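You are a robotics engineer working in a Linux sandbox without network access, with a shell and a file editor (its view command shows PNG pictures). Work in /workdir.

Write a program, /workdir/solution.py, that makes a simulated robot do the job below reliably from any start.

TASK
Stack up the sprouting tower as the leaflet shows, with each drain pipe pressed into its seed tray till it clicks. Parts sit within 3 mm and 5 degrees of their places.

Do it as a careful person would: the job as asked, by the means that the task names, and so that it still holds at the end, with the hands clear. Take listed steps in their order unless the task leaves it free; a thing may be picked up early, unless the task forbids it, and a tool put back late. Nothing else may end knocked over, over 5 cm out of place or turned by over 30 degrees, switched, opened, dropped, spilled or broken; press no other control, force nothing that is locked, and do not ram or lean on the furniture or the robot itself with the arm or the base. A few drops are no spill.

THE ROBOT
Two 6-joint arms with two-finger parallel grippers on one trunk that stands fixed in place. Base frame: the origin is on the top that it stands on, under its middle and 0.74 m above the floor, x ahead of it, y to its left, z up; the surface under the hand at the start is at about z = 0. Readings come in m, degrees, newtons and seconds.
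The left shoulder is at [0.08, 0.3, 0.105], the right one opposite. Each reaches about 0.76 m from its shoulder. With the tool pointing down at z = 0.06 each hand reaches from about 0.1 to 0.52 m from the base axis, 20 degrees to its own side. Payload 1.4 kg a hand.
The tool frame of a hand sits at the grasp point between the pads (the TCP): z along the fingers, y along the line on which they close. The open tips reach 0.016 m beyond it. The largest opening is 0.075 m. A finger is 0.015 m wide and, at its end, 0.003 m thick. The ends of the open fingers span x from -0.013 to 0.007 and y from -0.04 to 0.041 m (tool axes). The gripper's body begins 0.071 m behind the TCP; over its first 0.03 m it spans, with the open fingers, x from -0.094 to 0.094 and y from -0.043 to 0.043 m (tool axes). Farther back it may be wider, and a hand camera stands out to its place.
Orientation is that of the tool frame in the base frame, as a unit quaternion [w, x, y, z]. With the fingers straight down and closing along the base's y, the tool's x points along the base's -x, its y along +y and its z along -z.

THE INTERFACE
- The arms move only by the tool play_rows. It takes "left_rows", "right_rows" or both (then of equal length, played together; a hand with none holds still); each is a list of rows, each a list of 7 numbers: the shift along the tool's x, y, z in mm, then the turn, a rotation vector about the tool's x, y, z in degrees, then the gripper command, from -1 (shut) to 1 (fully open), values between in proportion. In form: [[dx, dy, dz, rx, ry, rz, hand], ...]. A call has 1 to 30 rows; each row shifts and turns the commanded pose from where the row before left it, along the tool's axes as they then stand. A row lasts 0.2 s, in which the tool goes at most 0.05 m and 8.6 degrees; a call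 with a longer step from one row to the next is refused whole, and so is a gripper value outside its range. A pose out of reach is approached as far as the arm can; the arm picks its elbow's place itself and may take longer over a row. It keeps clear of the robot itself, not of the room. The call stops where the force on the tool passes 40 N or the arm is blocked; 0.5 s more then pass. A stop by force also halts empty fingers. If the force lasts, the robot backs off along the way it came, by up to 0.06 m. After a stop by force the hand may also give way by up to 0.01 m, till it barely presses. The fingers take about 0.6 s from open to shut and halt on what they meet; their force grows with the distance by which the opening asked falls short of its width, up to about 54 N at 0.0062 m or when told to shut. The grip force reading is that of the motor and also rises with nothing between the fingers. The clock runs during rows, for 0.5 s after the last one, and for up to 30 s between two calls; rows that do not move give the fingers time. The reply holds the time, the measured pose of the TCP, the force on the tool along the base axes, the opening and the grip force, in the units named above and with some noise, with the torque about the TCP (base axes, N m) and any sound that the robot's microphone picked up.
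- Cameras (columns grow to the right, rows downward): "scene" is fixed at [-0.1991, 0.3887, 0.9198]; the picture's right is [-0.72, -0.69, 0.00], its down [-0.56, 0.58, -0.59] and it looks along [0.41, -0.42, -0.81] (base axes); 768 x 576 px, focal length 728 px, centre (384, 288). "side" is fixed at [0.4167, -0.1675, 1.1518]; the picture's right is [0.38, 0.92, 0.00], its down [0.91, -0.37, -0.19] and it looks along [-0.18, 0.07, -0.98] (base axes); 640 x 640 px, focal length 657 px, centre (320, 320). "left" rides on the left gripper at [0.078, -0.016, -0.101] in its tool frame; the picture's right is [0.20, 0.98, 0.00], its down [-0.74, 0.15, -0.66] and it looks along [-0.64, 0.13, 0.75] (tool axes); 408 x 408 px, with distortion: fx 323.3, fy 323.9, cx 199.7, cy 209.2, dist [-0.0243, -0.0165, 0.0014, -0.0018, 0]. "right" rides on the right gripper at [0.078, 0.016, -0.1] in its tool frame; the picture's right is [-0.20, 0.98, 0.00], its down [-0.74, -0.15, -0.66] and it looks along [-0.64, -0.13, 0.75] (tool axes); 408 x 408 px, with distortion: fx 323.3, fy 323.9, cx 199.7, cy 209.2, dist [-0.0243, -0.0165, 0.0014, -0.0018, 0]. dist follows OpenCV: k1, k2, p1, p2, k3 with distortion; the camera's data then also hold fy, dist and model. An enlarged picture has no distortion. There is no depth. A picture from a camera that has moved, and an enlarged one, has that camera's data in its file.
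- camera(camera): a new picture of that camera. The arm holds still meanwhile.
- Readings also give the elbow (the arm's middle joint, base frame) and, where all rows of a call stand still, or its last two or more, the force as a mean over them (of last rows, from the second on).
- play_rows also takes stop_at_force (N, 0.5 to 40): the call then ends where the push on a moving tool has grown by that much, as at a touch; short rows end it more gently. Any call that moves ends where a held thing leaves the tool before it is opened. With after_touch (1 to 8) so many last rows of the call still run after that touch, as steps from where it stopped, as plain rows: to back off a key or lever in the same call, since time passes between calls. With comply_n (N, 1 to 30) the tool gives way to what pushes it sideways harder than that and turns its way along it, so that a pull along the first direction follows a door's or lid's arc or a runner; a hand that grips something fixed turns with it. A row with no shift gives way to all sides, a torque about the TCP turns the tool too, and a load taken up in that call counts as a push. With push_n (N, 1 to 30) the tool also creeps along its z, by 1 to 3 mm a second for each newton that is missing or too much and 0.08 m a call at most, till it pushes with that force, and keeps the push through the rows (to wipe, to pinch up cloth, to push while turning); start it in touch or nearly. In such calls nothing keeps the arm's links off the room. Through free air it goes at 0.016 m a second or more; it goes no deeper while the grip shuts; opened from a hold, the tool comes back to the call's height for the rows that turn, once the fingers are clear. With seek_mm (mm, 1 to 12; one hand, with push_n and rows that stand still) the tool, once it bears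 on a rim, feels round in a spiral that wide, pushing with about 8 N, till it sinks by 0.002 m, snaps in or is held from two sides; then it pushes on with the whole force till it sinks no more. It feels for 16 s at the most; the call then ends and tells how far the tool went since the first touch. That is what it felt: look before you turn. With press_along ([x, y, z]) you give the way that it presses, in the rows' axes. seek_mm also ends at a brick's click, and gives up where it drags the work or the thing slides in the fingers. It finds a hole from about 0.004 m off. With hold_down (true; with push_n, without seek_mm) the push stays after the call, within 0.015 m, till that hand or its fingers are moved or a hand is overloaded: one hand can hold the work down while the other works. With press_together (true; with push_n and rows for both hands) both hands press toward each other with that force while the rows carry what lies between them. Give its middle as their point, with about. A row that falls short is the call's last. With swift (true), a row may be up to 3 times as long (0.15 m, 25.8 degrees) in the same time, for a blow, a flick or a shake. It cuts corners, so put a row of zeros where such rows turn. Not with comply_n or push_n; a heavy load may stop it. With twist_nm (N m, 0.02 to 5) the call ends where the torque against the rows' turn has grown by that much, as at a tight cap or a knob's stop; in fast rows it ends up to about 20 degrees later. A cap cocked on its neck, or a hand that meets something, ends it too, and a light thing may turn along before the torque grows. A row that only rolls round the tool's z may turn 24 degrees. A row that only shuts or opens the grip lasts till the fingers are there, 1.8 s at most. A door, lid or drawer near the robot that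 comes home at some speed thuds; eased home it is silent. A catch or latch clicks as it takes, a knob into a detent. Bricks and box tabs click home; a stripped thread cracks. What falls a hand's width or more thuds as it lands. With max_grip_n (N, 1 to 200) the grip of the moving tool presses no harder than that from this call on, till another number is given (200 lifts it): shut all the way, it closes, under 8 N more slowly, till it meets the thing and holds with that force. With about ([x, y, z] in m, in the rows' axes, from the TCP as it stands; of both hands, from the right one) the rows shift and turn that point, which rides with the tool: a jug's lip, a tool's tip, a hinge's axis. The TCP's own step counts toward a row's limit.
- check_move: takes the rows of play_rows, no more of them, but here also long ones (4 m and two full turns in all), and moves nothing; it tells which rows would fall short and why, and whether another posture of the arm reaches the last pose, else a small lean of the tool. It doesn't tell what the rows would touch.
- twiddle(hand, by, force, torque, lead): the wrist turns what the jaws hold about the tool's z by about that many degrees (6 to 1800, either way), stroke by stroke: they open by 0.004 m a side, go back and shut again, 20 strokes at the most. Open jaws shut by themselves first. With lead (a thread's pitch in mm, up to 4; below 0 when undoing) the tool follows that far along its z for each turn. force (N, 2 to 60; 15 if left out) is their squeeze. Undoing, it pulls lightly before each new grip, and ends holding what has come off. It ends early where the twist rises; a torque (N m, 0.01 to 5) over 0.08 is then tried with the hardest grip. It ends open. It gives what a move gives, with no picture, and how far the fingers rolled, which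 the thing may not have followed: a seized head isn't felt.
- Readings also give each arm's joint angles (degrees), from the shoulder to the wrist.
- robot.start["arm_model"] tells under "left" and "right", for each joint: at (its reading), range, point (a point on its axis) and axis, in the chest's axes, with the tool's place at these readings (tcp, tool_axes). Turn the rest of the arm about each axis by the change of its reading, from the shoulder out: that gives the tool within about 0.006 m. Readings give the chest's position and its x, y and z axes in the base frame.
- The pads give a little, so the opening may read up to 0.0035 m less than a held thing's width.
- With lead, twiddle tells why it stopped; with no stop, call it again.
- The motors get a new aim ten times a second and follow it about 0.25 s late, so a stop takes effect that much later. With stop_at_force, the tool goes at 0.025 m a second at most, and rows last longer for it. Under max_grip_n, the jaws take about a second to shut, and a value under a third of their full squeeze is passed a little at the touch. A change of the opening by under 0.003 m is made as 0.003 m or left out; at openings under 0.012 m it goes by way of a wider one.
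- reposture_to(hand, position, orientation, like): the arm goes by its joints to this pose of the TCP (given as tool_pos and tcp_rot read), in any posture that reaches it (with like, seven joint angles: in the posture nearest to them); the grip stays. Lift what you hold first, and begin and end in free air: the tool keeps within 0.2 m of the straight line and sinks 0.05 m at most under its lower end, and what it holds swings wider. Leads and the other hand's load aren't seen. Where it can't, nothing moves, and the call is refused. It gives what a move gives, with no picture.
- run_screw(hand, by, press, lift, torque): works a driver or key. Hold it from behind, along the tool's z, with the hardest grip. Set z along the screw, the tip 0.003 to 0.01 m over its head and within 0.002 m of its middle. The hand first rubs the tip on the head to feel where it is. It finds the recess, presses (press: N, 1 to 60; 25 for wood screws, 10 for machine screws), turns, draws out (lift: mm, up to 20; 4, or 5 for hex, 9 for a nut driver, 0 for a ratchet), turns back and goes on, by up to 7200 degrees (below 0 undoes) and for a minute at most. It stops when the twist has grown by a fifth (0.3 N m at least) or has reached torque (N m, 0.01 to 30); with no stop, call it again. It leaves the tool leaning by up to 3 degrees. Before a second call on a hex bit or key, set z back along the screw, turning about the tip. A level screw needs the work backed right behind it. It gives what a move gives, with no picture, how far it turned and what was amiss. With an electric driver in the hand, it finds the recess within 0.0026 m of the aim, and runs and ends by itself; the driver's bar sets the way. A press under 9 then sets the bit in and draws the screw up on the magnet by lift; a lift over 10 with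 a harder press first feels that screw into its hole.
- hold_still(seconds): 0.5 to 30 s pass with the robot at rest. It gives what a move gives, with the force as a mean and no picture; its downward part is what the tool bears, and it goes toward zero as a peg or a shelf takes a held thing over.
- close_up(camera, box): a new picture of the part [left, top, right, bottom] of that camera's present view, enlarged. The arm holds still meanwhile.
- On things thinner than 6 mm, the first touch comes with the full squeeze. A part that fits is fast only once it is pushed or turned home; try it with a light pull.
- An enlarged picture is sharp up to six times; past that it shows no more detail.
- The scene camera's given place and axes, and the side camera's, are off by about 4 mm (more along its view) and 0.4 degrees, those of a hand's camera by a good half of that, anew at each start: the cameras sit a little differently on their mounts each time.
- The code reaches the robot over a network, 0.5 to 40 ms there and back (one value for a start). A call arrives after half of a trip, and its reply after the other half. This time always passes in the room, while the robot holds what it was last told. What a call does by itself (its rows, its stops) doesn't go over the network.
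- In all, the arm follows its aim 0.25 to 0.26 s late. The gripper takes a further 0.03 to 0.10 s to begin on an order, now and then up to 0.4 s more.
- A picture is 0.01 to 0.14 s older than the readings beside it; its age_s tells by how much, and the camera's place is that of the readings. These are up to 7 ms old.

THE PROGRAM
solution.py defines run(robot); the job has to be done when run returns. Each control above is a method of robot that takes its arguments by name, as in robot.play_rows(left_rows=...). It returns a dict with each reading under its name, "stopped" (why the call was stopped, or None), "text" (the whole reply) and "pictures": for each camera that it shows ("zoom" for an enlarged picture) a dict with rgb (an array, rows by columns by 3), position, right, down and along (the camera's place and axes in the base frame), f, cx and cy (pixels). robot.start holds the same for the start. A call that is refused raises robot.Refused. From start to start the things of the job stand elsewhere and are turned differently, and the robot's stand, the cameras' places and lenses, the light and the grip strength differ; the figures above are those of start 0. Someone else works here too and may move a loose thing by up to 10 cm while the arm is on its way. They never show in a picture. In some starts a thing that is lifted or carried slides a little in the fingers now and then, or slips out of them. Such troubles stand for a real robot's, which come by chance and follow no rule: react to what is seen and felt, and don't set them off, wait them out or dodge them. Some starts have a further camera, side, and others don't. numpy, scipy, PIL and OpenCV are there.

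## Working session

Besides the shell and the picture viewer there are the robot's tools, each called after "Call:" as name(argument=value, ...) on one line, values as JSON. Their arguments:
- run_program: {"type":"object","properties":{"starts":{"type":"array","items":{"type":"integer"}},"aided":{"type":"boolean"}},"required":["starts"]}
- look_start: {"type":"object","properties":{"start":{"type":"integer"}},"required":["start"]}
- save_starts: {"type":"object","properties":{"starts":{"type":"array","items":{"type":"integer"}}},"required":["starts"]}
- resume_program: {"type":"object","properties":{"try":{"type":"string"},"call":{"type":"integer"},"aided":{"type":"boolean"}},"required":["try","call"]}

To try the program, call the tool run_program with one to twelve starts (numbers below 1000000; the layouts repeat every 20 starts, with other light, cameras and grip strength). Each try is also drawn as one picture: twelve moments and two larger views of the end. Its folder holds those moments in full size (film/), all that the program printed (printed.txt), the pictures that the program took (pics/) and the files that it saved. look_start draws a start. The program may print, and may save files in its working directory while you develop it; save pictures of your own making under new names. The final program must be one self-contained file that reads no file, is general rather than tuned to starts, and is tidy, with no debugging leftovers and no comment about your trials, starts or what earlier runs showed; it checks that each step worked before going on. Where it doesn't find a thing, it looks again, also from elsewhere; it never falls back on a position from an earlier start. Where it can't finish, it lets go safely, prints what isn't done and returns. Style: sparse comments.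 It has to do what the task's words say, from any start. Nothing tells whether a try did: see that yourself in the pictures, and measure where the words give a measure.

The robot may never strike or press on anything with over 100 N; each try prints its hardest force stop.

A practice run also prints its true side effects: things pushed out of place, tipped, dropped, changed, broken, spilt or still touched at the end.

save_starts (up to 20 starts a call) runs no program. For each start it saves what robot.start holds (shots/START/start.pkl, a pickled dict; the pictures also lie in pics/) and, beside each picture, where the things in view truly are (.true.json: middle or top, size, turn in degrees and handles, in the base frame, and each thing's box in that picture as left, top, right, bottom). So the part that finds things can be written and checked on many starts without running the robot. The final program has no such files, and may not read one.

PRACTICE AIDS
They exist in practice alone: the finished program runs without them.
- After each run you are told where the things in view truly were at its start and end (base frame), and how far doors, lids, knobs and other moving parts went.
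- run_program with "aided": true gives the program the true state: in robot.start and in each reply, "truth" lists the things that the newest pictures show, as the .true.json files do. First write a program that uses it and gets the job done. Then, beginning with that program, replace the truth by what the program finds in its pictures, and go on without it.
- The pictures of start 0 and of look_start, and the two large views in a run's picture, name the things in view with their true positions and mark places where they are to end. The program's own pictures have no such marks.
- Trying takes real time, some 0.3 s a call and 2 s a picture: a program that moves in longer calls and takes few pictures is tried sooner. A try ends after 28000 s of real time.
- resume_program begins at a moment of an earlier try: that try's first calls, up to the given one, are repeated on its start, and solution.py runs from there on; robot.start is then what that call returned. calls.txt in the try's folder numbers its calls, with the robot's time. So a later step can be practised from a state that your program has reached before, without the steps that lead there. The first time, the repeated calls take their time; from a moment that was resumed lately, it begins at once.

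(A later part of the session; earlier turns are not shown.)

```bash
cd /workdir && cat src/b_shapes.py src/f_plan.py src/g_room.py
```

```text
# ---------------------------------------------------------------- shapes

class Shape:
    """A solid of revolution; the outline runs anticlockwise in (radius, height), in mm.

    A third number marks a corner that shows as a line on the surface, and gives its weight.
    """

    def __init__(self, name, colour, outline):
        self.name, self.colour = name, colour
        self.a = np.array([v[:2] for v in outline], float) * 1e-3
        self.b = np.roll(self.a, -1, 0)
        self.crease = np.array([v[2] if len(v) > 2 else 0.0 for v in outline])
        d = self.b - self.a
        self.normal = np.c_[d[:, 1], -d[:, 0]] / np.linalg.norm(d, axis=1)[:, None]
        self.radius, self.low, self.high = self.a[:, 0].max(), self.a[:, 1].min(), self.a[:, 1].max()
        self.middle = np.array([0, 0, (self.low + self.high) / 2])
        self.extent = math.hypot(self.radius, (self.high - self.low) / 2)
        self.small = self.extent < 0.03
        self.flat = np.abs(d[:, 1]) < 1e-9
        self.side = ~self.flat & (self.a[:, 0] + self.b[:, 0] > 0)

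    def first_hit(self, eye, points):
        """Where the rays from eye meet the solid, as a fraction of the way to the points."""
        D = points - eye
        dz = np.where(np.abs(D[:, 2]) < 1e-9, 1e-9, D[:, 2])[:, None]
        a, b = self.a[self.flat], self.b[self.flat]
        t = (a[:, 1] - eye[2]) / dz
        r = np.hypot(eye[0] + t * D[:, :1], eye[1] + t * D[:, 1:2])
        ok = (t > 0) & (r >= np.minimum(a[:, 0], b[:, 0])) & (r <= np.maximum(a[:, 0], b[:, 0]))
        best = np.where(ok, t, np.inf).min(1)
        a, b = self.a[self.side], self.b[self.side]
        k = (b[:, 0] - a[:, 0]) / (b[:, 1] - a[:, 1])
        r0, dr = a[:, 0] + k * (eye[2] - a[:, 1]), k * dz
        qa = (D[:, :2] ** 2).sum(1)[:, None] - dr ** 2
        qa = np.where(np.abs(qa) < 1e-14, 1e-14, qa)
        qb = (D[:, :2] @ eye[:2])[:, None] - r0 * dr
        disc = qb ** 2 - qa * (eye[:2] @ eye[:2] - r0 ** 2)
        root = np.sqrt(np.maximum(disc, 0))
        for t in ((-qb - root) / qa, (-qb + root) / qa):
            z = eye[2] + t * dz
            ok = (disc > 0) & (t > 0) & (z >= np.minimum(a[:, 1], b[:, 1])) & (z <= np.maximum(a[:, 1], b[:, 1]))
            best = np.minimum(best, np.where(ok, t, np.inf).min(1))
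        return best

    def distance(self, points):
        rz = np.c_[np.hypot(points[:, 0], points[:, 1]), points[:, 2]]
        real = self.flat | self.side
        a, d = self.a[real], (self.b - self.a)[real]
        gap = rz[:, None] - a
        gap = gap - d * np.clip((gap * d).sum(2) / (d * d).sum(1), 0, 1)[..., None]
        low, high = np.minimum(a[:, 1], a[:, 1] + d[:, 1]), np.maximum(a[:, 1], a[:, 1] + d[:, 1])
        wall = a[:, 0] + (rz[:, 1:] - a[:, 1]) * d[:, 0] / np.where(high > low, d[:, 1], 1)
        within = ((rz[:, 1:] >= low) & (rz[:, 1:] < high) & (wall > rz[:, :1])).sum(1) % 2
        return np.sqrt((gap ** 2).sum(2).min(1)) * (1 - 2 * within)

    def rings(self, n=20):
        t = np.linspace(0, 2 * np.pi, n, endpoint=False)
        return np.vstack([np.c_[r * np.cos(t), r * np.sin(t), np.full(n, z)] for r, z in self.a])

    def contours(self, eye, step):
        """Edges seen from eye: points, tangents, outward normals, weights, and which lie on the outline."""
        parts = []
        for i, (r, z) in enumerate(self.a):
            n0, n1 = self.normal[i - 1], self.normal[i]
            convex = n0[0] * n1[1] - n0[1] * n1[0] > 0
            if r < 1e-4 or not (convex or self.crease[i]):
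                continue
            n = max(12, int(2 * np.pi * r / step))
            phi = (np.arange(n) + 0.5) * 2 * np.pi / n
            c, s, zero = np.cos(phi), np.sin(phi), np.zeros(n)
            dr, dz = eye[0] * c + eye[1] * s - r, eye[2] - z
            f0, f1 = n0[0] * dr + n0[1] * dz > 0, n1[0] * dr + n1[1] * dz > 0
            w = np.where(f0 & f1, self.crease[i], ((f0 ^ f1) & convex) * 1.0)
            m = n0 + n1
            parts.append(np.c_[r * c, r * s, zero + z, -s, c, zero, m[0] * c, m[0] * s, zero + m[1], w, f0 ^ f1])
        rho, toward = math.hypot(eye[0], eye[1]), math.atan2(eye[1], eye[0])
        for a, b, (nr, nz) in zip(self.a, self.b, self.normal):
            n = int(round(np.linalg.norm(b - a) / step))
            if nr < 0.3 or n == 0 or abs(a[0] * nr - nz * (eye[2] - a[1])) >= nr * rho:
                continue
            half = math.acos((a[0] * nr - nz * (eye[2] - a[1])) / (nr * rho))
            rz = a + ((np.arange(n) + 0.5) / n)[:, None] * (b - a)
            for phi in (toward - half, toward + half):
                c, s = math.cos(phi), math.sin(phi)
                rest = [-nz * c, -nz * s, nr, nr * c, nr * s, nz, 1.0, 1.0]
                parts.append(np.c_[rz[:, 0] * c, rz[:, 0] * s, rz[:, 1], np.tile(rest, (n, 1))])
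        E = np.vstack(parts)
        E = E[E[:, 9] > 0]
        ray = E[:, :3] - eye
        out = np.cross(ray, E[:, 3:6])
        out *= (np.sign((out * E[:, 6:9]).sum(1)) / np.maximum(np.linalg.norm(out, axis=1), 1e-12))[:, None]
        hit = self.first_hit(eye, E[:, :3] + out * 6e-5)
        seen = hit > 1 - 6e-4 / np.linalg.norm(ray, axis=1)
        return E[seen, :3], E[seen, 3:6], out[seen], E[seen, 9], np.isinf(hit[seen]) & (E[seen, 10] > 0)


class Body:
    """A shape at a pose; the turn about its own axis has no meaning."""

    def __init__(self, shape, T):
        self.shape, self.T, self.extent = shape, T, shape.extent

    @property
    def origin(self):
        return self.T[:3, 3]

    @property
    def axis(self):
        return self.T[:3, 2]

    @property
    def middle(self):
        return apply(self.T, self.shape.middle)

    def at(self, height):
        return self.origin + self.axis * height

    def moved(self, T):
        return Body(self.shape, T @ self.T)

    def first_hit(self, eye, points):
        back = inv(self.T)
        return self.shape.first_hit(apply(back, eye), apply(back, points))

    def distance(self, points):
        return self.shape.distance((points - self.origin) @ self.T[:3, :3])


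def turn_onto(a, b):
    axis = np.cross(a, b)
    return rot(axis if np.linalg.norm(axis) > 1e-9 else np.cross(a, [0.6, 0.8, 0.01]), angle(a, b))


def body_at(shape, point, axis=UP, height=0.0):
    """A body whose axis passes through point, at that height above its origin."""
    return Body(shape, pose(turn_onto(UP, axis), np.asarray(point) - unit(axis) * height))


class Convex:
    def __init__(self, points, planes=None):
        self.points = np.asarray(points, float)
        self.planes = np.unique(ConvexHull(self.points).equations.round(6), axis=0) if planes is None else planes
        self.middle = self.points.mean(0)
        self.extent = np.linalg.norm(self.points - self.middle, axis=1).max()

    def moved(self, T, margin=0.0):
        normals = self.planes[:, :3] @ T[:3, :3].T
        return Convex(apply(T, self.points), np.c_[normals, self.planes[:, 3] - normals @ T[:3, 3] - margin])

    def first_hit(self, eye, points):
        slope = (points - eye) @ self.planes[:, :3].T
        slope = np.where(np.abs(slope) < 1e-12, 1e-12, slope)
        t = -(self.planes[:, :3] @ eye + self.planes[:, 3]) / slope
        enter, leave = np.where(slope < 0, t, 0).max(1), np.where(slope > 0, t, np.inf).min(1)
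        return np.where(enter < leave, enter, np.inf)

    def distance(self, points):
        return (points @ self.planes[:, :3].T + self.planes[:, 3]).max(1)


def box(x, y, z):
    corners = [(a, b, c) for a in x for b in y for c in z]
    return Convex(corners, np.c_[np.vstack([-np.eye(3), np.eye(3)]), [x[0], y[0], z[0], -x[1], -y[1], -z[1]]])


@functools.lru_cache(maxsize=None)
def rod(length, radius):
    rings = ((-0.9 * radius, 0.55), (-0.3 * radius, 1.08), (length + 0.3 * radius, 1.08), (length + 0.9 * radius, 0.55))
    return Convex([heading(a) * radius * r + UP * z for z, r in rings for a in range(0, 360, 45)])


def bar(a, b, radius):
    d = np.subtract(b, a)
    return rod(round(math.sqrt(d @ d), 3), radius).moved(pose(turn_onto(UP, d), a))


# A finger in sections: z, its extent in x, and its inner and outer face in y (mm).
FINGER = np.array([(16, -5, 7, 0, 2.5), (-10, -30, 7, 0, 7), (-33, -50, 7, 0.5, 17), (-46, -76, 7, 1, 25), (-62, -94, 7, 1, 26)])
FINGER_PIECES = [Convex([(x * 1e-3, y * 1e-3, s[0] * 1e-3) for s in pair for x in s[1:3] for y in s[3:5]])
                 for pair in zip(FINGER, FINGER[1:])]
PALM = box((-0.096, 0.008), (-0.05, 0.05), (-0.09, -0.06))
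MOTORS = box((-0.08, -0.008), (-0.036, 0.036), (-0.21, -0.09))
CAMERA_MOUNT = box((0.0, 0.1), (-0.03, 0.03), (-0.125, -0.095))


def hand_solids(T, opening, margin=0.0):
    sides = [T @ pose(np.diag([1.0, s, 1.0]), [0, s * opening / 2, 0]) for s in (1, -1)]
    return [piece.moved(S, margin) for S in sides for piece in FINGER_PIECES] + [PALM.moved(T, margin)]


def arm_solids(side, q, opening, margin=0.0):
    T, joints = forward(side, q)
    joints = [arm_base(side), *joints]
    links = [bar(a, b, 0.042 + margin) for a, b in zip(joints, joints[1:])]
    return links + [MOTORS.moved(T, margin), CAMERA_MOUNT.moved(T, margin)] + hand_solids(T, opening, margin)


BASIN = Shape("basin", "white", [(0, 0), (57, 0), (60, 3), (60, 45.5, 0.2), (59.5, 46, 0.3), (56, 46, 0.2), (55, 45, 0.3),
                                 (55, 6.5, 0.1), (0, 6.5)])
TRAY_OUTLINE = [(5, 0), (51.5, 0, 0.1), (53.5, 2, 0.1), (53.5, 8), (58, 8), (58, 48, 0.4), (55.6, 48, 0.3), (55, 47.2, 0.2),
                (55, 11.7), (8.9, 11.7, 0.1), (8.9, 16, 0.4), (6.1, 16, 0.4), (5, 14.6, 0.4)]
TRAY = Shape("tray", "green", TRAY_OUTLINE)
PIPE = Shape("pipe", "white", [(0, 0), (3.4, 0, 0.4), (4.82, 1.6, 0.3), (4.82, 7, 0.2), (8.03, 7, 0.5), (8.03, 9, 0.5),
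                               (6.03, 9, 0.3), (6.03, 22, 0.15), (5, 23.1, 0.3), (3.55, 23.1, 0.7), (3.55, 12), (0, 12)])
MESH = Shape("mesh", "white", [(13.7, 0), (53.5, 0, 0.2), (53.5, 5, 0.2), (17, 5), (17, 18, 0.5), (14.9, 18, 0.2), (13.7, 16.8, 0.3)])
HUB = Shape("hub", "white", [(13.7, 0), (14, 0), (17, 5), (17, 18, 0.5), (14.9, 18, 0.2), (13.7, 16.8, 0.3)])
BELL = Shape("bell", "red", [(0, 0), (0, 22), (10.7, 22), (10.7, 0.8, 0.3), (13.05, 0.8, 0.3), (13.05, 21.9, 0.3), (11.95, 25, 0.3),
                             (0, 25)])
STACKS = [Shape("stack", "green", [(5, 8 - 40 * n), (58, 8 - 40 * n), *TRAY_OUTLINE[5:]]) for n in range(3)]
LID = Shape("lid", "dark green", [(0, 8), (50.5, 8), (50.5, 0), (52, 0, 0.1), (53.5, 2, 0.1), (53.5, 8), (58, 8, 0.2),
                                  (58, 10.5, 0.2), (12, 14.5, 0.2), (12, 30, 0.4), (10, 32, 0.4), (0, 32)])


# ---------------------------------------------------------------- planning

JOINT_WEIGHT = np.array([1.0, 1.0, 0.8, 0.5, 0.4, 0.3])
TRAVEL_ROOM = 0.02


@functools.lru_cache(maxsize=None)
def hand_points(side, opening_mm):
    """Balls that cover a hand, in its tool frame. They swell with the distance from the tips, as the doubt does."""
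    balls = []
    for z in (16, 13, 9, 4, -2, -10, -18, -26, -34, -46, -60):
        x0, x1, y0, y1 = (np.interp(-z, -FINGER[:, 0], FINGER[:, k]) for k in range(1, 5))
        xs = np.linspace(x0, x1, min(7, 2 + int((x1 - x0) / 6)))
        balls += [(x, s * (opening_mm / 2 + y), z, 0) for x in xs for y in (y0, y1) for s in (1, -1)]
    balls += [(x, y, z, 0) for x in np.linspace(-95, 8, 6) for y in np.linspace(-52, 52, 5) for z in (-66, -95)]
    balls += [(-44, 0, z, 40) for z in (-110, -140, -170, -200)]
    y = -16 if side == "left" else 16
    balls += [(x, y * x / 87, -112, 9) for x in (10, 25, 40, 55, 70)] + [(87, y, -108, 19)]
    balls = np.array(balls, float) * 1e-3
    balls[:, 3] += 0.05 * np.maximum(np.linalg.norm(balls[:, :3] - [0, 0, 0.016], axis=1) - 0.02, 0)
    return balls


def arm_points(side, q, opening, held=None):
    T, joints = forward(side, q)
    balls = hand_points(side, round(opening * 1e3))
    if held is not None:
        rings = apply(held.T, held.shape.rings(24 if held.extent > 0.03 else 8))
        balls = np.vstack([balls, np.c_[rings, np.zeros(len(rings))]])
    links = np.vstack([np.linspace(joints[2], joints[3], 6), np.linspace(joints[3], joints[4], 3)])
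    return np.vstack([np.c_[apply(T, balls[:, :3]), balls[:, 3]], np.c_[links, np.full(9, 0.055)]])


class Obstacles:
    def __init__(self, solids):
        self.solids = list(solids)
        self.middles = np.array([s.middle for s in self.solids]).reshape(-1, 3)
        self.extents = np.array([s.extent for s in self.solids])

    def clearance(self, balls, enough):
        near = cdist(self.middles, balls[:, :3]) - self.extents[:, None] - balls[:, 3] < enough
        for k in np.flatnonzero(near.any(1)):
            enough = min(enough, (self.solids[k].distance(balls[near[k], :3]) - balls[near[k], 3]).min())
        return enough


def own_clearance(side, q, balls):
    """How far a hand keeps from its own arm's foot and upper arm."""
    _, joints = forward(side, q)
    links = np.vstack([np.linspace(arm_base(side), joints[0], 3), np.linspace(joints[0], joints[1], 7)])
    return (cdist(links, balls[:-9, :3]) - balls[:-9, 3]).min() - 0.05


def find_path(side, start, goal, opening, held, obstacles):
    """Corners of a path between two postures that keeps clear, or None."""
    def room(q):
        balls = arm_points(side, q, opening, held)
        return min(obstacles.clearance(balls, TRAVEL_ROOM), own_clearance(side, q, balls))

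    ends = [(forward(side, q)[0][:3, 3], room(q) - 0.002) for q in (start, goal)]

    def clear(q):
        p = forward(side, q)[0][:3, 3]
        return room(q) >= min([TRAVEL_ROOM] + [r + 0.25 * max(np.linalg.norm(p - e) - 0.01, 0) for e, r in ends])

    def passable(a, b):
        n = int(np.abs((b - a) * JOINT_WEIGHT).max() / 1.5) + 1
        return all(clear(a + (b - a) * k / n) for k in sorted(range(1, n), key=lambda k: -(k & -k)))

    rng, nodes, known = np.random.default_rng(1), [start, goal], {}
    for spread in (0, 0.4, 0.8, 1.3):
        for _ in range(120 if spread else 0):
            q = start + (goal - start) * np.clip(rng.uniform(-0.3, 1.3), 0, 1)
            q = np.clip(q + spread * rng.normal([0, -8, -8, 0, 0, 0], [10, 14, 16, 14, 8, 12]), Q_LOW + 4, Q_HIGH - 4)
            if np.abs(inverse(side, forward(side, q)[0])[0] - q).max() < 0.1 and q[2] > 38 and clear(q):
                nodes.append(q)
        cost = cdist(nodes * JOINT_WEIGHT, nodes * JOINT_WEIGHT) + 8.0
        for _ in range(60):
            for (a, b), ok in known.items():
                cost[a, b] = cost[b, a] = cost[a, b] if ok else np.inf
            before = dijkstra(cost, indices=1, return_predecessors=True)[1]
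            if before[0] < 0:
                break
            route = [0]
            while route[-1] != 1:
                route.append(before[route[-1]])
            for a, b in zip(route, route[1:]):
                if (a, b) not in known:
                    known[a, b] = passable(nodes[a], nodes[b])
                if not known[a, b]:
                    break
            else:
                return [nodes[k] for k in route]


def within_reach(side, T, margin=4.0):
    """This pose, or the one leaning outward from it by as little as lets the arm get there."""
    across = heading(bearing(T[:3, 3] - arm_base(side)) - 90)
    for lean in range(0, 46, 3):
        leaning = pose(rot(across, lean) @ T[:3, :3], T[:3, 3])
        if inverse(side, leaning)[1] > margin:
            return leaning


def finger_chord(direction, depth):
    """The two ends of the line across a finger's face, that far behind its foremost point in a direction (mm)."""
    edge = np.vstack([FINGER[:, [1, 3, 0]], FINGER[::-1, [2, 3, 0]]]) * [1, 0, 1]
    level = edge @ direction - (FINGER[0, 0] * direction[2] + max(FINGER[0, 1:3] * direction[0])) + depth
    ends = [a + (b - a) * s / (s - t) for a, b, s, t in zip(edge, np.roll(edge, -1, 0), level, np.roll(level, -1)) if (s > 0) != (t > 0)]
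    return np.array(ends[:2])


class Hold:
    """A way to take a part. Its axis lies in the fingers' plane, at `slant` degrees from pointing at the wrist."""

    def __init__(self, shape, slant, point, height, width, play, final, cost):
        R = rot([0, 1, 0], 180 + slant)
        self.body = Body(shape, pose(R, (point - R[:, 2] * height) * 1e-3))
        self.width, self.opening, self.final, self.cost = width * 1e-3, (width + play) * 1e-3, final, cost


def end_hold(shape, slant, tips, level, width, play, cost=0.0, aside=0.0):
    """From one end, with the tips at the height `tips` and the axis through the middle of the pads `level` behind them."""
    axis = rot([0, 1, 0], 180 + slant)[:, 2]
    way = 1 if abs(slant) < 90 else -1
    point = finger_chord(-way * axis, level).mean(0) + [0, aside, 0]
    return Hold(shape, slant, point, tips + way * level, width, play, way > 0, cost)


def side_hold(shape, slant, edge, depth, width, play, cost=0.0):
    """From the side, with the tips `depth` past the axis and the fingers reaching up to the height `edge`."""
    R = rot([0, 1, 0], 180 + slant)
    ends = finger_chord(R[:, 0] * np.sign(R[2, 0]), depth)
    return Hold(shape, slant, ends[(ends @ R[:, 2]).argmax()], edge, width, play, False, cost)


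HOLDS = {
    TRAY: [end_hold(TRAY, a, 29, 16, 3, 19, abs(a - 15) / 25, s * 56.5) for a in (-15, 0, 10, 20, 30, 38, 46) for s in (1, -1)],
    MESH: [end_hold(MESH, a, 7, 7, 34, 14, abs(a - 10) / 15) for a in (-10, 0, 10, 18, 26, 34)],
    LID: [end_hold(LID, a, 16.5, 8, 24, 16, abs(a - 10) / 15) for a in (-10, 0, 10, 18, 26, 34, 42)],
    BELL: [end_hold(BELL, a, 13, 5, 26, 9, abs(a - 12) / 20) for a in (0, 10, 18, 26, 34, 42)]
    + [end_hold(BELL, 180 + a, 10.5, 5, 26, 9) for a in (0, 15, 30)]
    + [side_hold(BELL, a, 11, 8, 26, 9) for a in (-105, -90, -75, 90, 105, 120)],
    PIPE: [end_hold(PIPE, a, tips, 6, 12, 10, abs(a - 11) / 6 + (tips - 11.5) / 2) for a in (5, 11, 17, 24) for tips in (11.5, 13.5, 15)]
    + [end_hold(PIPE, 180 + a, 6, 3, 9.6, 9) for a in (0, 12, 24)]
    + [side_hold(PIPE, a, 10.5, 4.5, 16, 7, abs(a + 92) / 25 if a < 0 else 2) for a in (-115, -102, -92, -82, -70, 110, 122, 133)],
}


def way_out(body):
    """The direction in which a resting part is lifted."""
    return body.axis * np.sign(body.axis[2]) if abs(body.axis[2]) > 0.9 else UP


def best_pose(side, held, body, way, lifts, opening, things, supports, step=10):
    """The best tool pose for having `held` (in the tool's frame) where `body` is, coming in along `way`.

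    The tool must get there, and to the first of the `lifts` before it, with no change of lean. Gives (cost, pose).
    """
    y = np.cross(UP, body.axis) if abs(body.axis[2]) < 0.9 else np.cross(body.axis, [1.0, 0, 0])
    level = pose(np.c_[unit(np.cross(y, body.axis)), unit(y), body.axis], body.origin)
    cheapest, back = (np.inf, None), inv(held.T)
    for spin in range(0, 360, step):
        T = level @ pose(rot(UP, spin), 0) @ back
        q, margin = inverse(side, T)
        if margin > 3:
            margin = min(margin, inverse(side, shifted(T, way * lifts[0]))[1])
        cost = 12 / max(margin, 1) + (q[4] / 45) ** 2 + (q[5] / 120) ** 2
        if margin < 3 or abs(q[4]) > 75 or cost >= cheapest[0]:
            continue
        balls = arm_points(side, q, opening)
        if supports.clearance(balls, 0.002) < 0.0012 or own_clearance(side, q, balls) < 0.005:
            continue
        room = 0.008
        for lift in (0, *lifts):
            room = things.clearance(balls + [*way * lift, 0], room)
        if room > 0.0005:
            cheapest = min(cheapest, (cost + 3 * (1 - room / 0.008) ** 2, T), key=lambda b: b[0])
    return cheapest


# ---------------------------------------------------------------- the map of the room

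COUNT = {BASIN: 1, TRAY: 3, PIPE: 3, MESH: 3, BELL: 3, LID: 1}
TABLE = box((-1, 2), (-2, 2), (-0.2, 0))
CLUTTER = box((0.1, 0.7), (-0.8, 0.8), (0, 0.06))
MAST = [bar([0, 0, 0], [0, 0, 0.06], 0.048), bar([-0.01, 0, 0.1], [-0.15, 0, 0.8], 0.033)]
BOARD = box((-BOARD_HALF, BOARD_HALF), (-BOARD_HALF, BOARD_HALF), (0, BOARD_TOP))
SOCKET = Shape("socket", "dark", [(5.3, 0), (9, 0), (9, 9), (5.3, 9)])
SOCKET_PLACES = [(-0.045, y, BOARD_TOP) for y in (-0.028, -0.072, -0.116)]
STAND = Convex(np.vstack([LEAFLET_FACE, LEAFLET_FACE[[0, 3]] + [0.2, 0, 0]]))
BEHIND_STAND = box((0.22, 0.5), (-1.2, 1.2), (0, 1))
BESIDE_BOARD = box((-0.5, 0.5), (0.33, 0.9), (0, 0.1))


def carrying(a, b):
    """The least motion that takes the body a to where b is."""
    R = turn_onto(a.axis, b.axis)
    return pose(R, b.origin - R @ a.origin)


class Room:
    """Where things are, as the first camera that saw them has it."""

    def __init__(self):
        self.loose, self.tower = [], []
        self.plates = {}
        self.supports, self.fixtures, self.screens = [TABLE], list(MAST), list(MAST)

    def find_furniture(self, view, offset):
        free = open_mask(view, view.hiders)
        for name, face, colour, low, high in (("leaflet", LEAFLET_FACE, "white", (0.35, -0.35), (0.68, 0.1)),
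                                              ("tray board", BOARD_FACE, "dark", (0.2, -0.08), (0.5, 0.3)),
                                              ("mesh board", BOARD_FACE, "dark", (0.2, -0.58), (0.5, -0.2))):
            if self.plates.get(name, (None, 0))[1] < 0.3:
                T, quality = find_plate(view, face, colour, free, np.array(low), np.array(high))
                if quality > self.plates.get(name, (None, 0.2 if colour == "white" else 0.1))[1]:
                    self.plates[name] = (shifted(T, -offset * [1, 1, 0]), quality)
        places = {name: T for name, (T, _) in self.plates.items()}
        self.supports = [TABLE] + [BOARD.moved(T) for name, T in places.items() if name != "leaflet"]
        self.fixtures, self.screens = list(MAST), list(MAST)
        if "leaflet" in places:
            self.screens.append(STAND.moved(places["leaflet"], 0.006))
            self.fixtures += [STAND.moved(places["leaflet"], 0.003), BEHIND_STAND.moved(places["leaflet"])]
        if "tray board" in places:
            self.fixtures += [body_at(SOCKET, apply(places["tray board"], p)) for p in SOCKET_PLACES]
            self.fixtures.append(BESIDE_BOARD.moved(places["tray board"]))

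    def parts(self, shape):
        return [b for b in self.loose if b.shape is shape]

    def missing(self):
        return [shape for shape, n in COUNT.items() if sum(b.shape is shape for b in self.loose + self.tower) < n]

    def base(self):
        return [b for b in self.tower if b.shape in (BASIN, TRAY)][-1]

    def tiers(self, base):
        """The trays and the basin from the top down, given where the topmost of them is seen."""
        return [b.moved(carrying(self.base(), base)) for b in self.tower[::-1] if b.shape in (BASIN, TRAY)]

    def contents(self, base):
        """What lies in the topmost tray, given where that is seen."""
        return [b.moved(carrying(self.base(), base)) for b in self.tower[self.tower.index(self.base()) + 1:]]

    def outline(self, base):
        """The tower's trays as one solid, and its basin, given where the topmost of them is seen."""
        *trays, basin = self.tiers(base)
        return [Body(STACKS[len(trays) - 1], base.T), basin] if trays else [basin]

    def grounded(self, body, eye):
        """The body, slid along the line of sight till it rests on the table or a board."""
        ray = (body.middle - eye) / (eye[2] - body.middle[2])
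        rings, supports = apply(body.T, body.shape.rings()), Obstacles([TABLE] if body.shape is BASIN else self.supports)
        for drop in np.arange(-0.02, 0.02, 0.0005):
            if supports.clearance(np.c_[rings + ray * drop, np.zeros(len(rings))], 0.001) < 0.0003:
                return body.moved(translation(ray * drop))
        return body

    def recognise(self, eye, view, group, spot, others):
        """Take a closer look at a patch of colour; gives the part that it is, if any."""
        close = eye.look(hull(body_at(group[0], spot, UP, group[0].middle[2]), 0.014), view.hiders)
        options = []
        for shape in group:
            point = close.on_level(close.project(spot), 0.005 + eye.offset[2] + shape.middle[2])
            body = identify(close, shape, point, others, 0.006)
            if body.score > 0.5 and body.seen > 60:
                colour = {TRAY: 0.25, LID: -0.25}.get(shape, 0) * greenness(close, body)
                options.append((body.score + colour, body))
        if options:
            rank, body = max(options, key=lambda o: o[0])
            if rank > 0.55 and share_seen(close, body) > 0.4:
                return body

    def view(self, eye, hiders):
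        return eye.look(None, hiders + [s.moved(translation(eye.offset)) for s in self.screens])

    def in_view(self, eye, view, parts, share):
        """Those of the parts that this view shows: each with its body there and what stands round it."""
        placed = {b: b.moved(translation(eye.offset)) for b in self.loose + self.tower}
        for part in parts:
            others = [body for b, body in placed.items() if b is not part and not b.shape.small]
            if share_seen(view, placed[part], others) > share:
                yield part, placed[part], others

    def register(self, eye, view, near=None):
        """Learn a camera's offset from the parts that it sees; with `near`, from those round that point."""
        offsets = []
        parts = [b for b in self.loose + self.tower[:len(self.tower) == 1] if near is not None or not b.shape.small]
        parts.sort(key=lambda b: 0 if near is None else np.linalg.norm(b.middle - near))
        for part, body, others in self.in_view(eye, view, parts, 0.55):
            if part.shape.small:
                middle = nearest_patch(view, body, 0.25)
            else:
                seen = fit(body, [view], np.diag([0.012, 0.012, 0.004]), 4, others)
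                middle = seen.middle if seen.score > 0.5 else None
            if middle is not None:
                offsets.append((middle - part.middle) * [1, 1, 0])
            if len(offsets) == 5:
                break
        if offsets:
            offsets = np.array(offsets)
            votes = np.exp(-0.5 * (cdist(offsets, offsets) / 0.008) ** 2)
            best = np.argmax(votes.sum(1) - 20 * np.linalg.norm(offsets - eye.offset, axis=1))
            eye.offset = np.clip(votes[best] @ offsets / votes[best].sum(), -0.035, 0.035)

    def forget_moved(self, eye, view):
        for part, body, others in list(self.in_view(eye, view, self.loose + self.tower[:len(self.tower) == 1], 0.65)):
            if part.shape.small:
                inside = silhouette(view, body) > 0
                there = colour_mask(view, part.shape.colour)[inside].mean() > 0.35
            else:
                seen = fit(body, [view], 0.004, 3, others)
                there = seen.score > 0.4 and np.linalg.norm(seen.middle - body.middle) < 0.012
            if not there:
                (self.loose if part in self.loose else self.tower).remove(part)

    def search(self, eye, view, wanted, slack=0.0):
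        """Add the wanted kinds of part that this view shows and the map lacks. The view may be off by `slack`."""
        shift = translation(eye.offset)
        for group in ((TRAY, LID), (MESH, BASIN), (BELL,), (PIPE,)):
            if not set(group) & set(wanted) & set(self.missing()):
                continue
            known = [b.moved(shift) for b in self.loose + self.tower]
            free = open_mask(view, view.hiders, -0.004 if group[0].colour == "white" else 0.02)
            for spot in colour_spots(view, group[0], free, known):
                guess = body_at(group[0], spot, UP, group[0].middle[2])
                if set(group) & set(self.missing()) and not any(b.shape in group and self.overlap(guess, b, slack) for b in known):
                    body = self.recognise(eye, view, group, spot, [b for b in known if not b.shape.small])
                    if body is not None and body.shape in self.missing() and not any(self.overlap(body, b, slack) for b in known):
                        known.append(body)
                        self.enter(self.grounded(body.moved(inv(shift)), view.eye - eye.offset))

    def enter(self, body):
        if body.shape is BASIN:
            self.tower = [body_at(BASIN, body.origin * [1, 1, 0])]
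        else:
            self.loose.append(body)

    @staticmethod
    def overlap(a, b, slack=0.0):
        near = 0.011 + slack * (a.shape is b.shape) if a.shape.small or b.shape.small else 0.06
        return np.linalg.norm(a.middle - b.middle) < near
```

```bash
cd /workdir && sed -n 1,340p src/h_job.py
```

```text
# ---------------------------------------------------------------- the job

STEPS = [TRAY, PIPE, MESH, BELL] * 3 + [LID]
FOOT, FLOOR, BOSS, PLUG = 0.008, 0.012, 0.0165, 0.007
WATCHING_ROOM = 0.31
RIM_GLARE = 0.0007  # a tray in the tower looks this much nearer than it is
STIFFNESS = np.array([80.0, 80.0, 80.0, 10.0, 10.0, 10.0])


def seat_of(shape, base):
    """The height of a part's seat over the origin of the basin or tray that takes it, how far above the seat it
    first meets an edge, and how far above the seat the fingers let it go."""
    if shape in (TRAY, LID):
        return base.shape.high - FOOT, FOOT, 0.0015
    return {PIPE: (BOSS - PLUG, PLUG, 0.0015), MESH: (FLOOR, TRAY.high - FLOOR, 0.003), BELL: (FLOOR, 0.021, 0.0065)}[shape]


def offset_in(base, body):
    """A body's distance from another's axis, its height along it, and the angle between their axes."""
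    p = apply(inv(base.T), body.origin)
    return math.hypot(p[0], p[1]), p[2], angle(base.axis, body.axis)


def squared(held, hold):
    """A part's pose in the tool's frame, once the flat of the fingers has set it straight."""
    middle = [held.middle[0], hold.body.middle[1], held.middle[2]]
    return body_at(held.shape, middle, held.axis * [1, 0, 1], held.shape.middle[2])


def rest_posture(side, outward, radius=0.22, height=0.2, lean=20):
    yaw = outward if side == "left" else -outward
    return inverse(side, pose(tool_axes(yaw, lean), arm_base(side) + heading(yaw) * radius + UP * height))[0]


class Job:
    def __init__(self, robot):
        self.room = Room()
        self.left, self.right = Arm(robot, "left"), Arm(robot, "right")
        self.arms = [self.left, self.right]
        self.cameras = [Camera(robot, name) for name in ("scene", "side") if name in robot.start["pictures"]]
        self.rest = {arm: rest_posture(arm.side, 80) for arm in self.arms}
        self.failed, self.rng = [], np.random.default_rng(0)

    def other(self, arm):
        return self.left if arm is self.right else self.right

    @staticmethod
    def solids(arm, margin=0.0):
        return arm_solids(arm.side, arm.q, arm.opening, margin) + ([arm.held.moved(arm.T)] if arm.held else [])

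    def surroundings(self, arm, leave_out=()):
        """The things that an arm must keep clear of, and the faces that they stand on."""
        room, shift = self.room, translation(arm.offset)
        things = [s.moved(shift) for s in room.fixtures + room.loose + room.tower if s not in leave_out]
        return things, [s.moved(shift) for s in room.supports]

    def obstacles(self, arm):
        """All that is in an arm's way. Loose things may have been moved, so it keeps above their height everywhere."""
        things, supports = self.surroundings(arm)
        return Obstacles(things + supports + self.solids(self.other(arm), 0.005) + [CLUTTER])

    def travel(self, arm, goal):
        corners = find_path(arm.side, arm.q, goal, arm.opening, arm.held, self.obstacles(arm))
        if corners is None:
            raise Setback(f"no free path for the {arm.side} arm")
        arm.sweep(corners)

    def hover(self, arm, T, way, least, most):
        """Travel to a pose from which the tool can go straight in to T."""
        obstacles, options = self.obstacles(arm), []
        for lift in np.linspace(least, most, 5):
            above = within_reach(arm.side, shifted(T, way * lift))
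            if above is not None:
                q = inverse(arm.side, above)[0]
                room = obstacles.clearance(arm_points(arm.side, q, arm.opening, arm.held), TRAVEL_ROOM)
                options.append((0.1 * lift - room, lift, q))
        if not options:
            raise Setback("the way in is out of reach")
        self.travel(arm, min(options, key=lambda o: o[0])[2])

    def withdraw(self, arm, shift):
        arm.exit = None
        path = [within_reach(arm.side, T, 1.0) for T in line(arm.T, shifted(arm.T, shift), 0.008)]
        path = [inverse(arm.side, T)[0] for T in path if T is not None]
        if path:
            arm.follow(path)

    def park(self, arm):
        if np.abs(arm.q - self.rest[arm]).max() > 5:
            self.travel(arm, self.rest[arm])

    # ---- looking

    def calibrate(self, arm):
        """Find where the hand's camera truly sits, from where it sees the fingertips."""
        rays = {}
        for outward in (12, 55, 75, 0, -68, -80, 35, 100):
            self.travel(arm, rest_posture(arm.side, outward, 0.19, 0.17, 5))
            for s in {1, -1} - set(rays):
                tip = np.array([0.007, s * (arm.opening / 2 + 0.0016), 0.0155])
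                view = arm.look(apply(arm.T, [tip]))
                uv = fingertip(view)
                if uv is not None:
                    ray = unit(view.ray(uv)) @ arm.T[:3, :3]
                    rays[s] = (np.eye(3) - np.outer(ray, ray), tip)
            if len(rays) == 2:
                eye = np.linalg.solve(sum(P for P, _ in rays.values()), sum(P @ tip for P, tip in rays.values()))
                if max(np.linalg.norm(P @ (eye - tip)) for P, tip in rays.values()) < 0.0004:
                    arm.mount, arm.blind = pose(arm.mount[:3, :3], eye), 0.0004
                    return
                rays = {}

    def arms_in(self, camera):
        shift = translation(camera.offset - (self.left.offset + self.right.offset) / 2)
        return [s.moved(shift) for arm in self.arms for s in self.solids(arm)]

    def glance(self):
        """Bring the map up to date with the fixed cameras."""
        wanted = [BASIN] if any(arm.held for arm in self.arms) else COUNT
        for camera in self.cameras:
            view = self.room.view(camera, self.arms_in(camera))
            if camera is not self.cameras[0]:
                self.room.register(camera, view)
            self.room.forget_moved(camera, view)
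            self.room.search(camera, view, wanted)

    def survey(self, wanted, enough, rounds=3):
        """Look for the wanted kinds of part from one place after another, till there is enough."""
        self.glance()
        if enough():
            return
        for arm in self.arms:
            self.park(arm)
        self.glance()
        looks = [(self.left, -35), (self.right, -40), (self.right, 15), (self.left, -65), (self.left, -8), (self.right, 50),
                 (self.right, -12), (self.right, -70)]
        for radius, lean in ((0.17, 3), (0.33, 10), (0.1, -10))[:rounds]:
            for arm, outward in looks:
                if not enough() and not arm.held:
                    self.park(self.other(arm))
                    arm.set_opening(OPEN)
                    self.travel(arm, rest_posture(arm.side, outward, radius, 0.17 if lean > 0 else 0.13, lean))
                    view = self.room.view(arm, self.solids(self.other(arm)))
                    self.room.register(arm, view)
                    self.room.search(arm, view, wanted, 0.022)

    def prepare(self):
        scene = self.cameras[0]
        self.room.find_furniture(scene.look(None, self.arms_in(scene)), scene.offset)
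        area = np.array([(x, y, 0.02) for x in np.linspace(0.18, 0.52, 8) for y in np.linspace(-0.55, 0.33, 20)])
        for arm in self.arms:
            arm.sync()
            self.calibrate(arm)
            options = [rest_posture(arm.side, a, r, 0.19, lean) for a in (70, 90) for r, lean in ((0.22, 20), (0.38, 25))]
            hidden = [np.min([s.first_hit(scene.T[:3, 3], area) for s in arm_solids(arm.side, q, OPEN)], 0) < 1 for q in options]
            self.rest[arm] = options[int(np.argmin(np.sum(hidden, 1) + np.array([0, 6, 1, 7])))]
            self.park(arm)
        for camera in self.cameras:
            self.room.find_furniture(camera.look(None, self.arms_in(camera)), camera.offset)
        self.survey(COUNT, lambda: all(shape.small for shape in self.room.missing()), 1)

    # ---- choosing

    def base(self):
        return self.room.base()

    def tower_at(self, base):
        """The top of the tower but for its topmost basin or tray, given where that one is seen."""
        return self.room.contents(base) + self.room.tiers(base)[1:2]

    def placing(self, arm, held, opening):
        """The cost and the tool pose of putting a held part on its seat."""
        base = self.base().moved(translation(arm.offset))
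        height, entry, release = seat_of(held.shape, base)
        if held.shape in (TRAY, LID) and np.linalg.norm((base.origin - arm_base(self.other(arm).side))[:2]) < WATCHING_ROOM:
            return np.inf, None
        things, supports = self.surroundings(arm, [b for b in self.room.tower if b.shape not in (BASIN, TRAY)])
        seat = body_at(held.shape, base.at(height + release - 0.001), base.axis)
        lifts = (entry - release + 0.006, entry + 0.025)
        cost, T = best_pose(arm.side, held, seat, base.axis, lifts, opening, Obstacles(things), Obstacles(supports))
        if T is not None and held.shape is PIPE:
            lever = jacobian(arm.side, inverse(arm.side, T)[0], seat.origin)[2, 3:5] * 180 / math.pi
            cost += (np.linalg.norm(lever) / 0.025) ** 2
        return cost, T

    def picking(self, arm, part, hold):
        body = part.moved(translation(arm.offset))
        things, supports = self.surroundings(arm, [part])
        lifts = (min(0.02, 1.3 * part.extent), 0.035, 0.05)
        return best_pose(arm.side, hold.body, body, way_out(body), lifts, hold.opening, Obstacles(things), Obstacles(supports))

    def choose(self, shape):
        """The part, arm and hold that do this step most easily."""
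        options, onward = [], {}
        for arm in self.arms:
            for hold in HOLDS[shape]:
                if hold.final:
                    onward[arm, hold] = self.placing(arm, hold.body, hold.opening)[0]
        astray = [b for b in self.room.parts(shape) if offset_in(self.base(), b)[0] < BASIN.radius]
        for part in astray or self.room.parts(shape):
            for arm in self.arms:
                passed_on = 3 + min(cost + h.cost for (a, h), cost in onward.items() if a is not arm)
                for hold in HOLDS[shape]:
                    cost = hold.cost + min(onward.get((arm, hold), passed_on), passed_on + 12)
                    cost += sum(2 + 2 * (a is arm and h is hold) for p, a, h in self.failed if Room.overlap(p, part))
                    if cost < min([o[0] for o in options], default=np.inf):
                        options.append((cost + self.picking(arm, part, hold)[0], part, arm, hold))
        cost, *choice = min(options, key=lambda o: o[0], default=(np.inf,))
        if cost == np.inf:
            raise Setback(f"no way to get at a {shape.name}")
        return choice

    # ---- taking

    def sight(self, arm, expected, others, hiders=()):
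        """A first look at a part that should be near where it is expected."""
        shape = expected.shape
        if not shape.small:
            view = arm.look(hull(expected, 0.025), hiders)
            seen = refind(expected, view, others)
            return seen if seen.score > 0.45 and seen.support > 15 else None
        view = arm.look(hull(expected, 0.03), hiders)
        others = [b for b in others if not b.shape.small]
        spots = colour_spots(view, shape, open_mask(view, view.hiders + others, expected.middle[2]), [], expected.middle[2])
        spots.sort(key=lambda p: np.linalg.norm(p - expected.middle))
        for spot, reach in [(p, 0.014) for p in spots[:1]] + [(expected.middle, 1)] + [(p, 0.03) for p in spots[:2]]:
            if np.linalg.norm(spot - expected.middle) < reach:
                close = arm.look(hull(body_at(shape, spot, UP, shape.middle[2]), 0.011), hiders)
                alike = fit(expected.moved(translation(spot - expected.middle)), [close], 0.005, 6, others)
                seen = max((track(b, [close], 0.001, 2, others) for b in (alike, identify(close, shape, spot, others, 0.006))),
                           key=lambda b: b.score)
                if seen.score > 0.58 and seen.seen > 80:
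                    return seen

    def close_in(self, arm, seen, T, hold, way, others, hiders=()):
        """Go in to the tool pose T at a part, correcting by sight on the way, and shut the fingers."""
        small = seen.shape.small
        size = {PIPE: 0.0007, BELL: 0.001}.get(seen.shape, 0.0015)
        outside, tip = 0.02 if small else 0.024, np.array([0, 0, 0.012])
        for lift in (outside + 0.012, outside, 0, 0, 0):
            goal = shifted(T, way * lift)
            goal = within_reach(arm.side, goal, 1.0) if lift > outside else goal
            if goal is None:
                continue
            arm.exit = way * (0.07 - lift)
            tolerance = leeway(size, way * size * (2.5 if lift else 0.8), T[:3, 1] * (0.0007 if lift else 0.002))
            if np.linalg.norm(goal[:3, 3] - arm.T[:3, 3]) > 0.004:
                arm.glide(goal, 0.008 if lift else 0.004, lift > 0)
            if lift <= outside:
                arm.settle(goal, tip, tolerance, 1.8)
            now = track(seen, [arm.look(hull(seen, 0.006), hiders)], 0.003 if lift else 0.0015, 3 if lift else 2, others)
            if now.score < 0.4 or np.linalg.norm(now.middle - seen.middle) > (0.012 if lift else 0.005):
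                raise Setback(f"the {seen.shape.name} is not where it was")
            T, seen = carrying(seen, now) @ T, now
            miss = np.linalg.norm(gauge(tolerance) @ arm.error(T, tip)[:3])
            if not lift and miss < 1.6:
                break
        else:
            if miss > 3:
                raise Setback(f"the fingers did not get round the {seen.shape.name}")
        before = arm.T
        arm.set_opening(0)
        if not max(hold.width - 0.0042, 0.001) < arm.opening < hold.width + (0.003 if small else 0.004):
            arm.set_opening(hold.opening)
            raise Setback(f"the fingers missed the {seen.shape.name}")
        arm.hold, arm.held = hold, squared(seen.moved(inv(before)), hold)

    def check_load(self, arm, view=None, others=()):
        """See how the held part lies in the fingers now; it can only have slid or swung between them."""
        body, R = arm.held.moved(arm.T), arm.T[:3, :3]
        view = view or arm.look(hull(body, 0.012))

        def within(start, shift, tilt):
            return track(start, [view], R * [shift, 0.0006, shift], R * [1.0, tilt, 1.0], others)

        seen = within(body, 0.001, 2)
        if seen.score < 0.6:
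            wider = max((within(within(body, s, t), 0.001, 2) for s, t in ((0.003, 7), (0.006, 16))), key=lambda b: b.score)
            seen = wider if wider.score > seen.score + 0.05 else seen
        if seen.score < 0.4:
            raise Setback(f"the {body.shape.name} can't be seen in the fingers")
        arm.held = seen.moved(inv(arm.T))
        return seen

    def fetch(self, shape):
        self.survey([shape], lambda: self.room.parts(shape))
        part, arm, hold = self.choose(shape)
        self.failed.append((part, arm, hold))
        self.park(self.other(arm))
        arm.set_opening(max(hold.opening, 0.04))
        self.hover(arm, self.picking(arm, part, hold)[1], way_out(part), 0.045, 0.09)
        self.room.register(arm, self.room.view(arm, []), part.middle)
        self.room.loose.remove(part)
        others = [b.moved(translation(arm.offset)) for b in self.room.loose + self.room.tower]
        seen = self.sight(arm, part.moved(translation(arm.offset)), others)
        if seen is None:
            raise Setback(f"the {shape.name} has gone from its place")
        arm.offset[2] = np.clip(seen.middle[2] - part.middle[2], -0.012, 0.012)
        found = seen.moved(translation(-arm.offset))
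        self.room.loose = [part if b.shape is shape and Room.overlap(b, found, 0.005) else b for b in self.room.loose] + [found]
        T = self.picking(arm, found, hold)[1]
        if T is None:
            raise Setback(f"the {shape.name} lies otherwise than thought")
        if np.linalg.norm(rotvec(T[:3, :3] @ arm.T[:3, :3].T)) > 25:
            self.hover(arm, T, way_out(found), 0.045, 0.09)
            seen = self.sight(arm, seen, others) or seen
            T = carrying(found.moved(translation(arm.offset)), seen) @ T
        arm.set_opening(hold.opening)
        others = [b.moved(translation(arm.offset)) for b in self.room.loose + self.room.tower if b is not found]
        self.close_in(arm, seen, T, hold, way_out(seen), others)
        self.room.loose.remove(found)
        self.withdraw(arm, way_out(seen) * 0.07)
        self.check_load(arm)
        return arm

    def meeting(self, giver, taker):
        """Poses in mid air at which the taker can get the part from the giver."""
        shape, rng, options = giver.held.shape, self.rng, []
        holds = [(h.cost + self.placing(taker, h.body, h.opening)[0], h) for h in HOLDS[shape] if h.final]
        holds = [h for h in sorted(holds, key=lambda h: h[0])[:6] if h[0] < np.inf]
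        around = [Obstacles(self.surroundings(arm)[0] + [CLUTTER]) for arm in (giver, taker)]
        toward, nothing = bearing(arm_base(taker.side) - arm_base(giver.side)), Obstacles([])
        for n in range(400):
            if len(options) > 12 or options and n > 120:
                break
            point = rng.uniform([0.2, -0.06, 0.11], [0.4, 0.14, 0.22])
            rise = math.radians(rng.uniform(0, 80))
            axis = heading(toward + rng.uniform(-70, 70)) * math.cos(rise) + UP * math.sin(rise)
            body = body_at(shape, point, axis)
            giving, G = best_pose(giver.side, giver.held, body, UP, (0.005,), OPEN / 2, around[0], nothing, 20)
            if G is None:
                continue
            q = inverse(giver.side, G)[0]
            if around[0].clearance(arm_points(giver.side, q, OPEN / 2), 0.02) < 0.02:
                continue
            partner = Obstacles(arm_solids(giver.side, q, giver.opening))
            for cost, hold in holds:
                taking, T = best_pose(taker.side, hold.body, body, axis, (0.05, 0.02), hold.opening, partner, nothing, 15)
```

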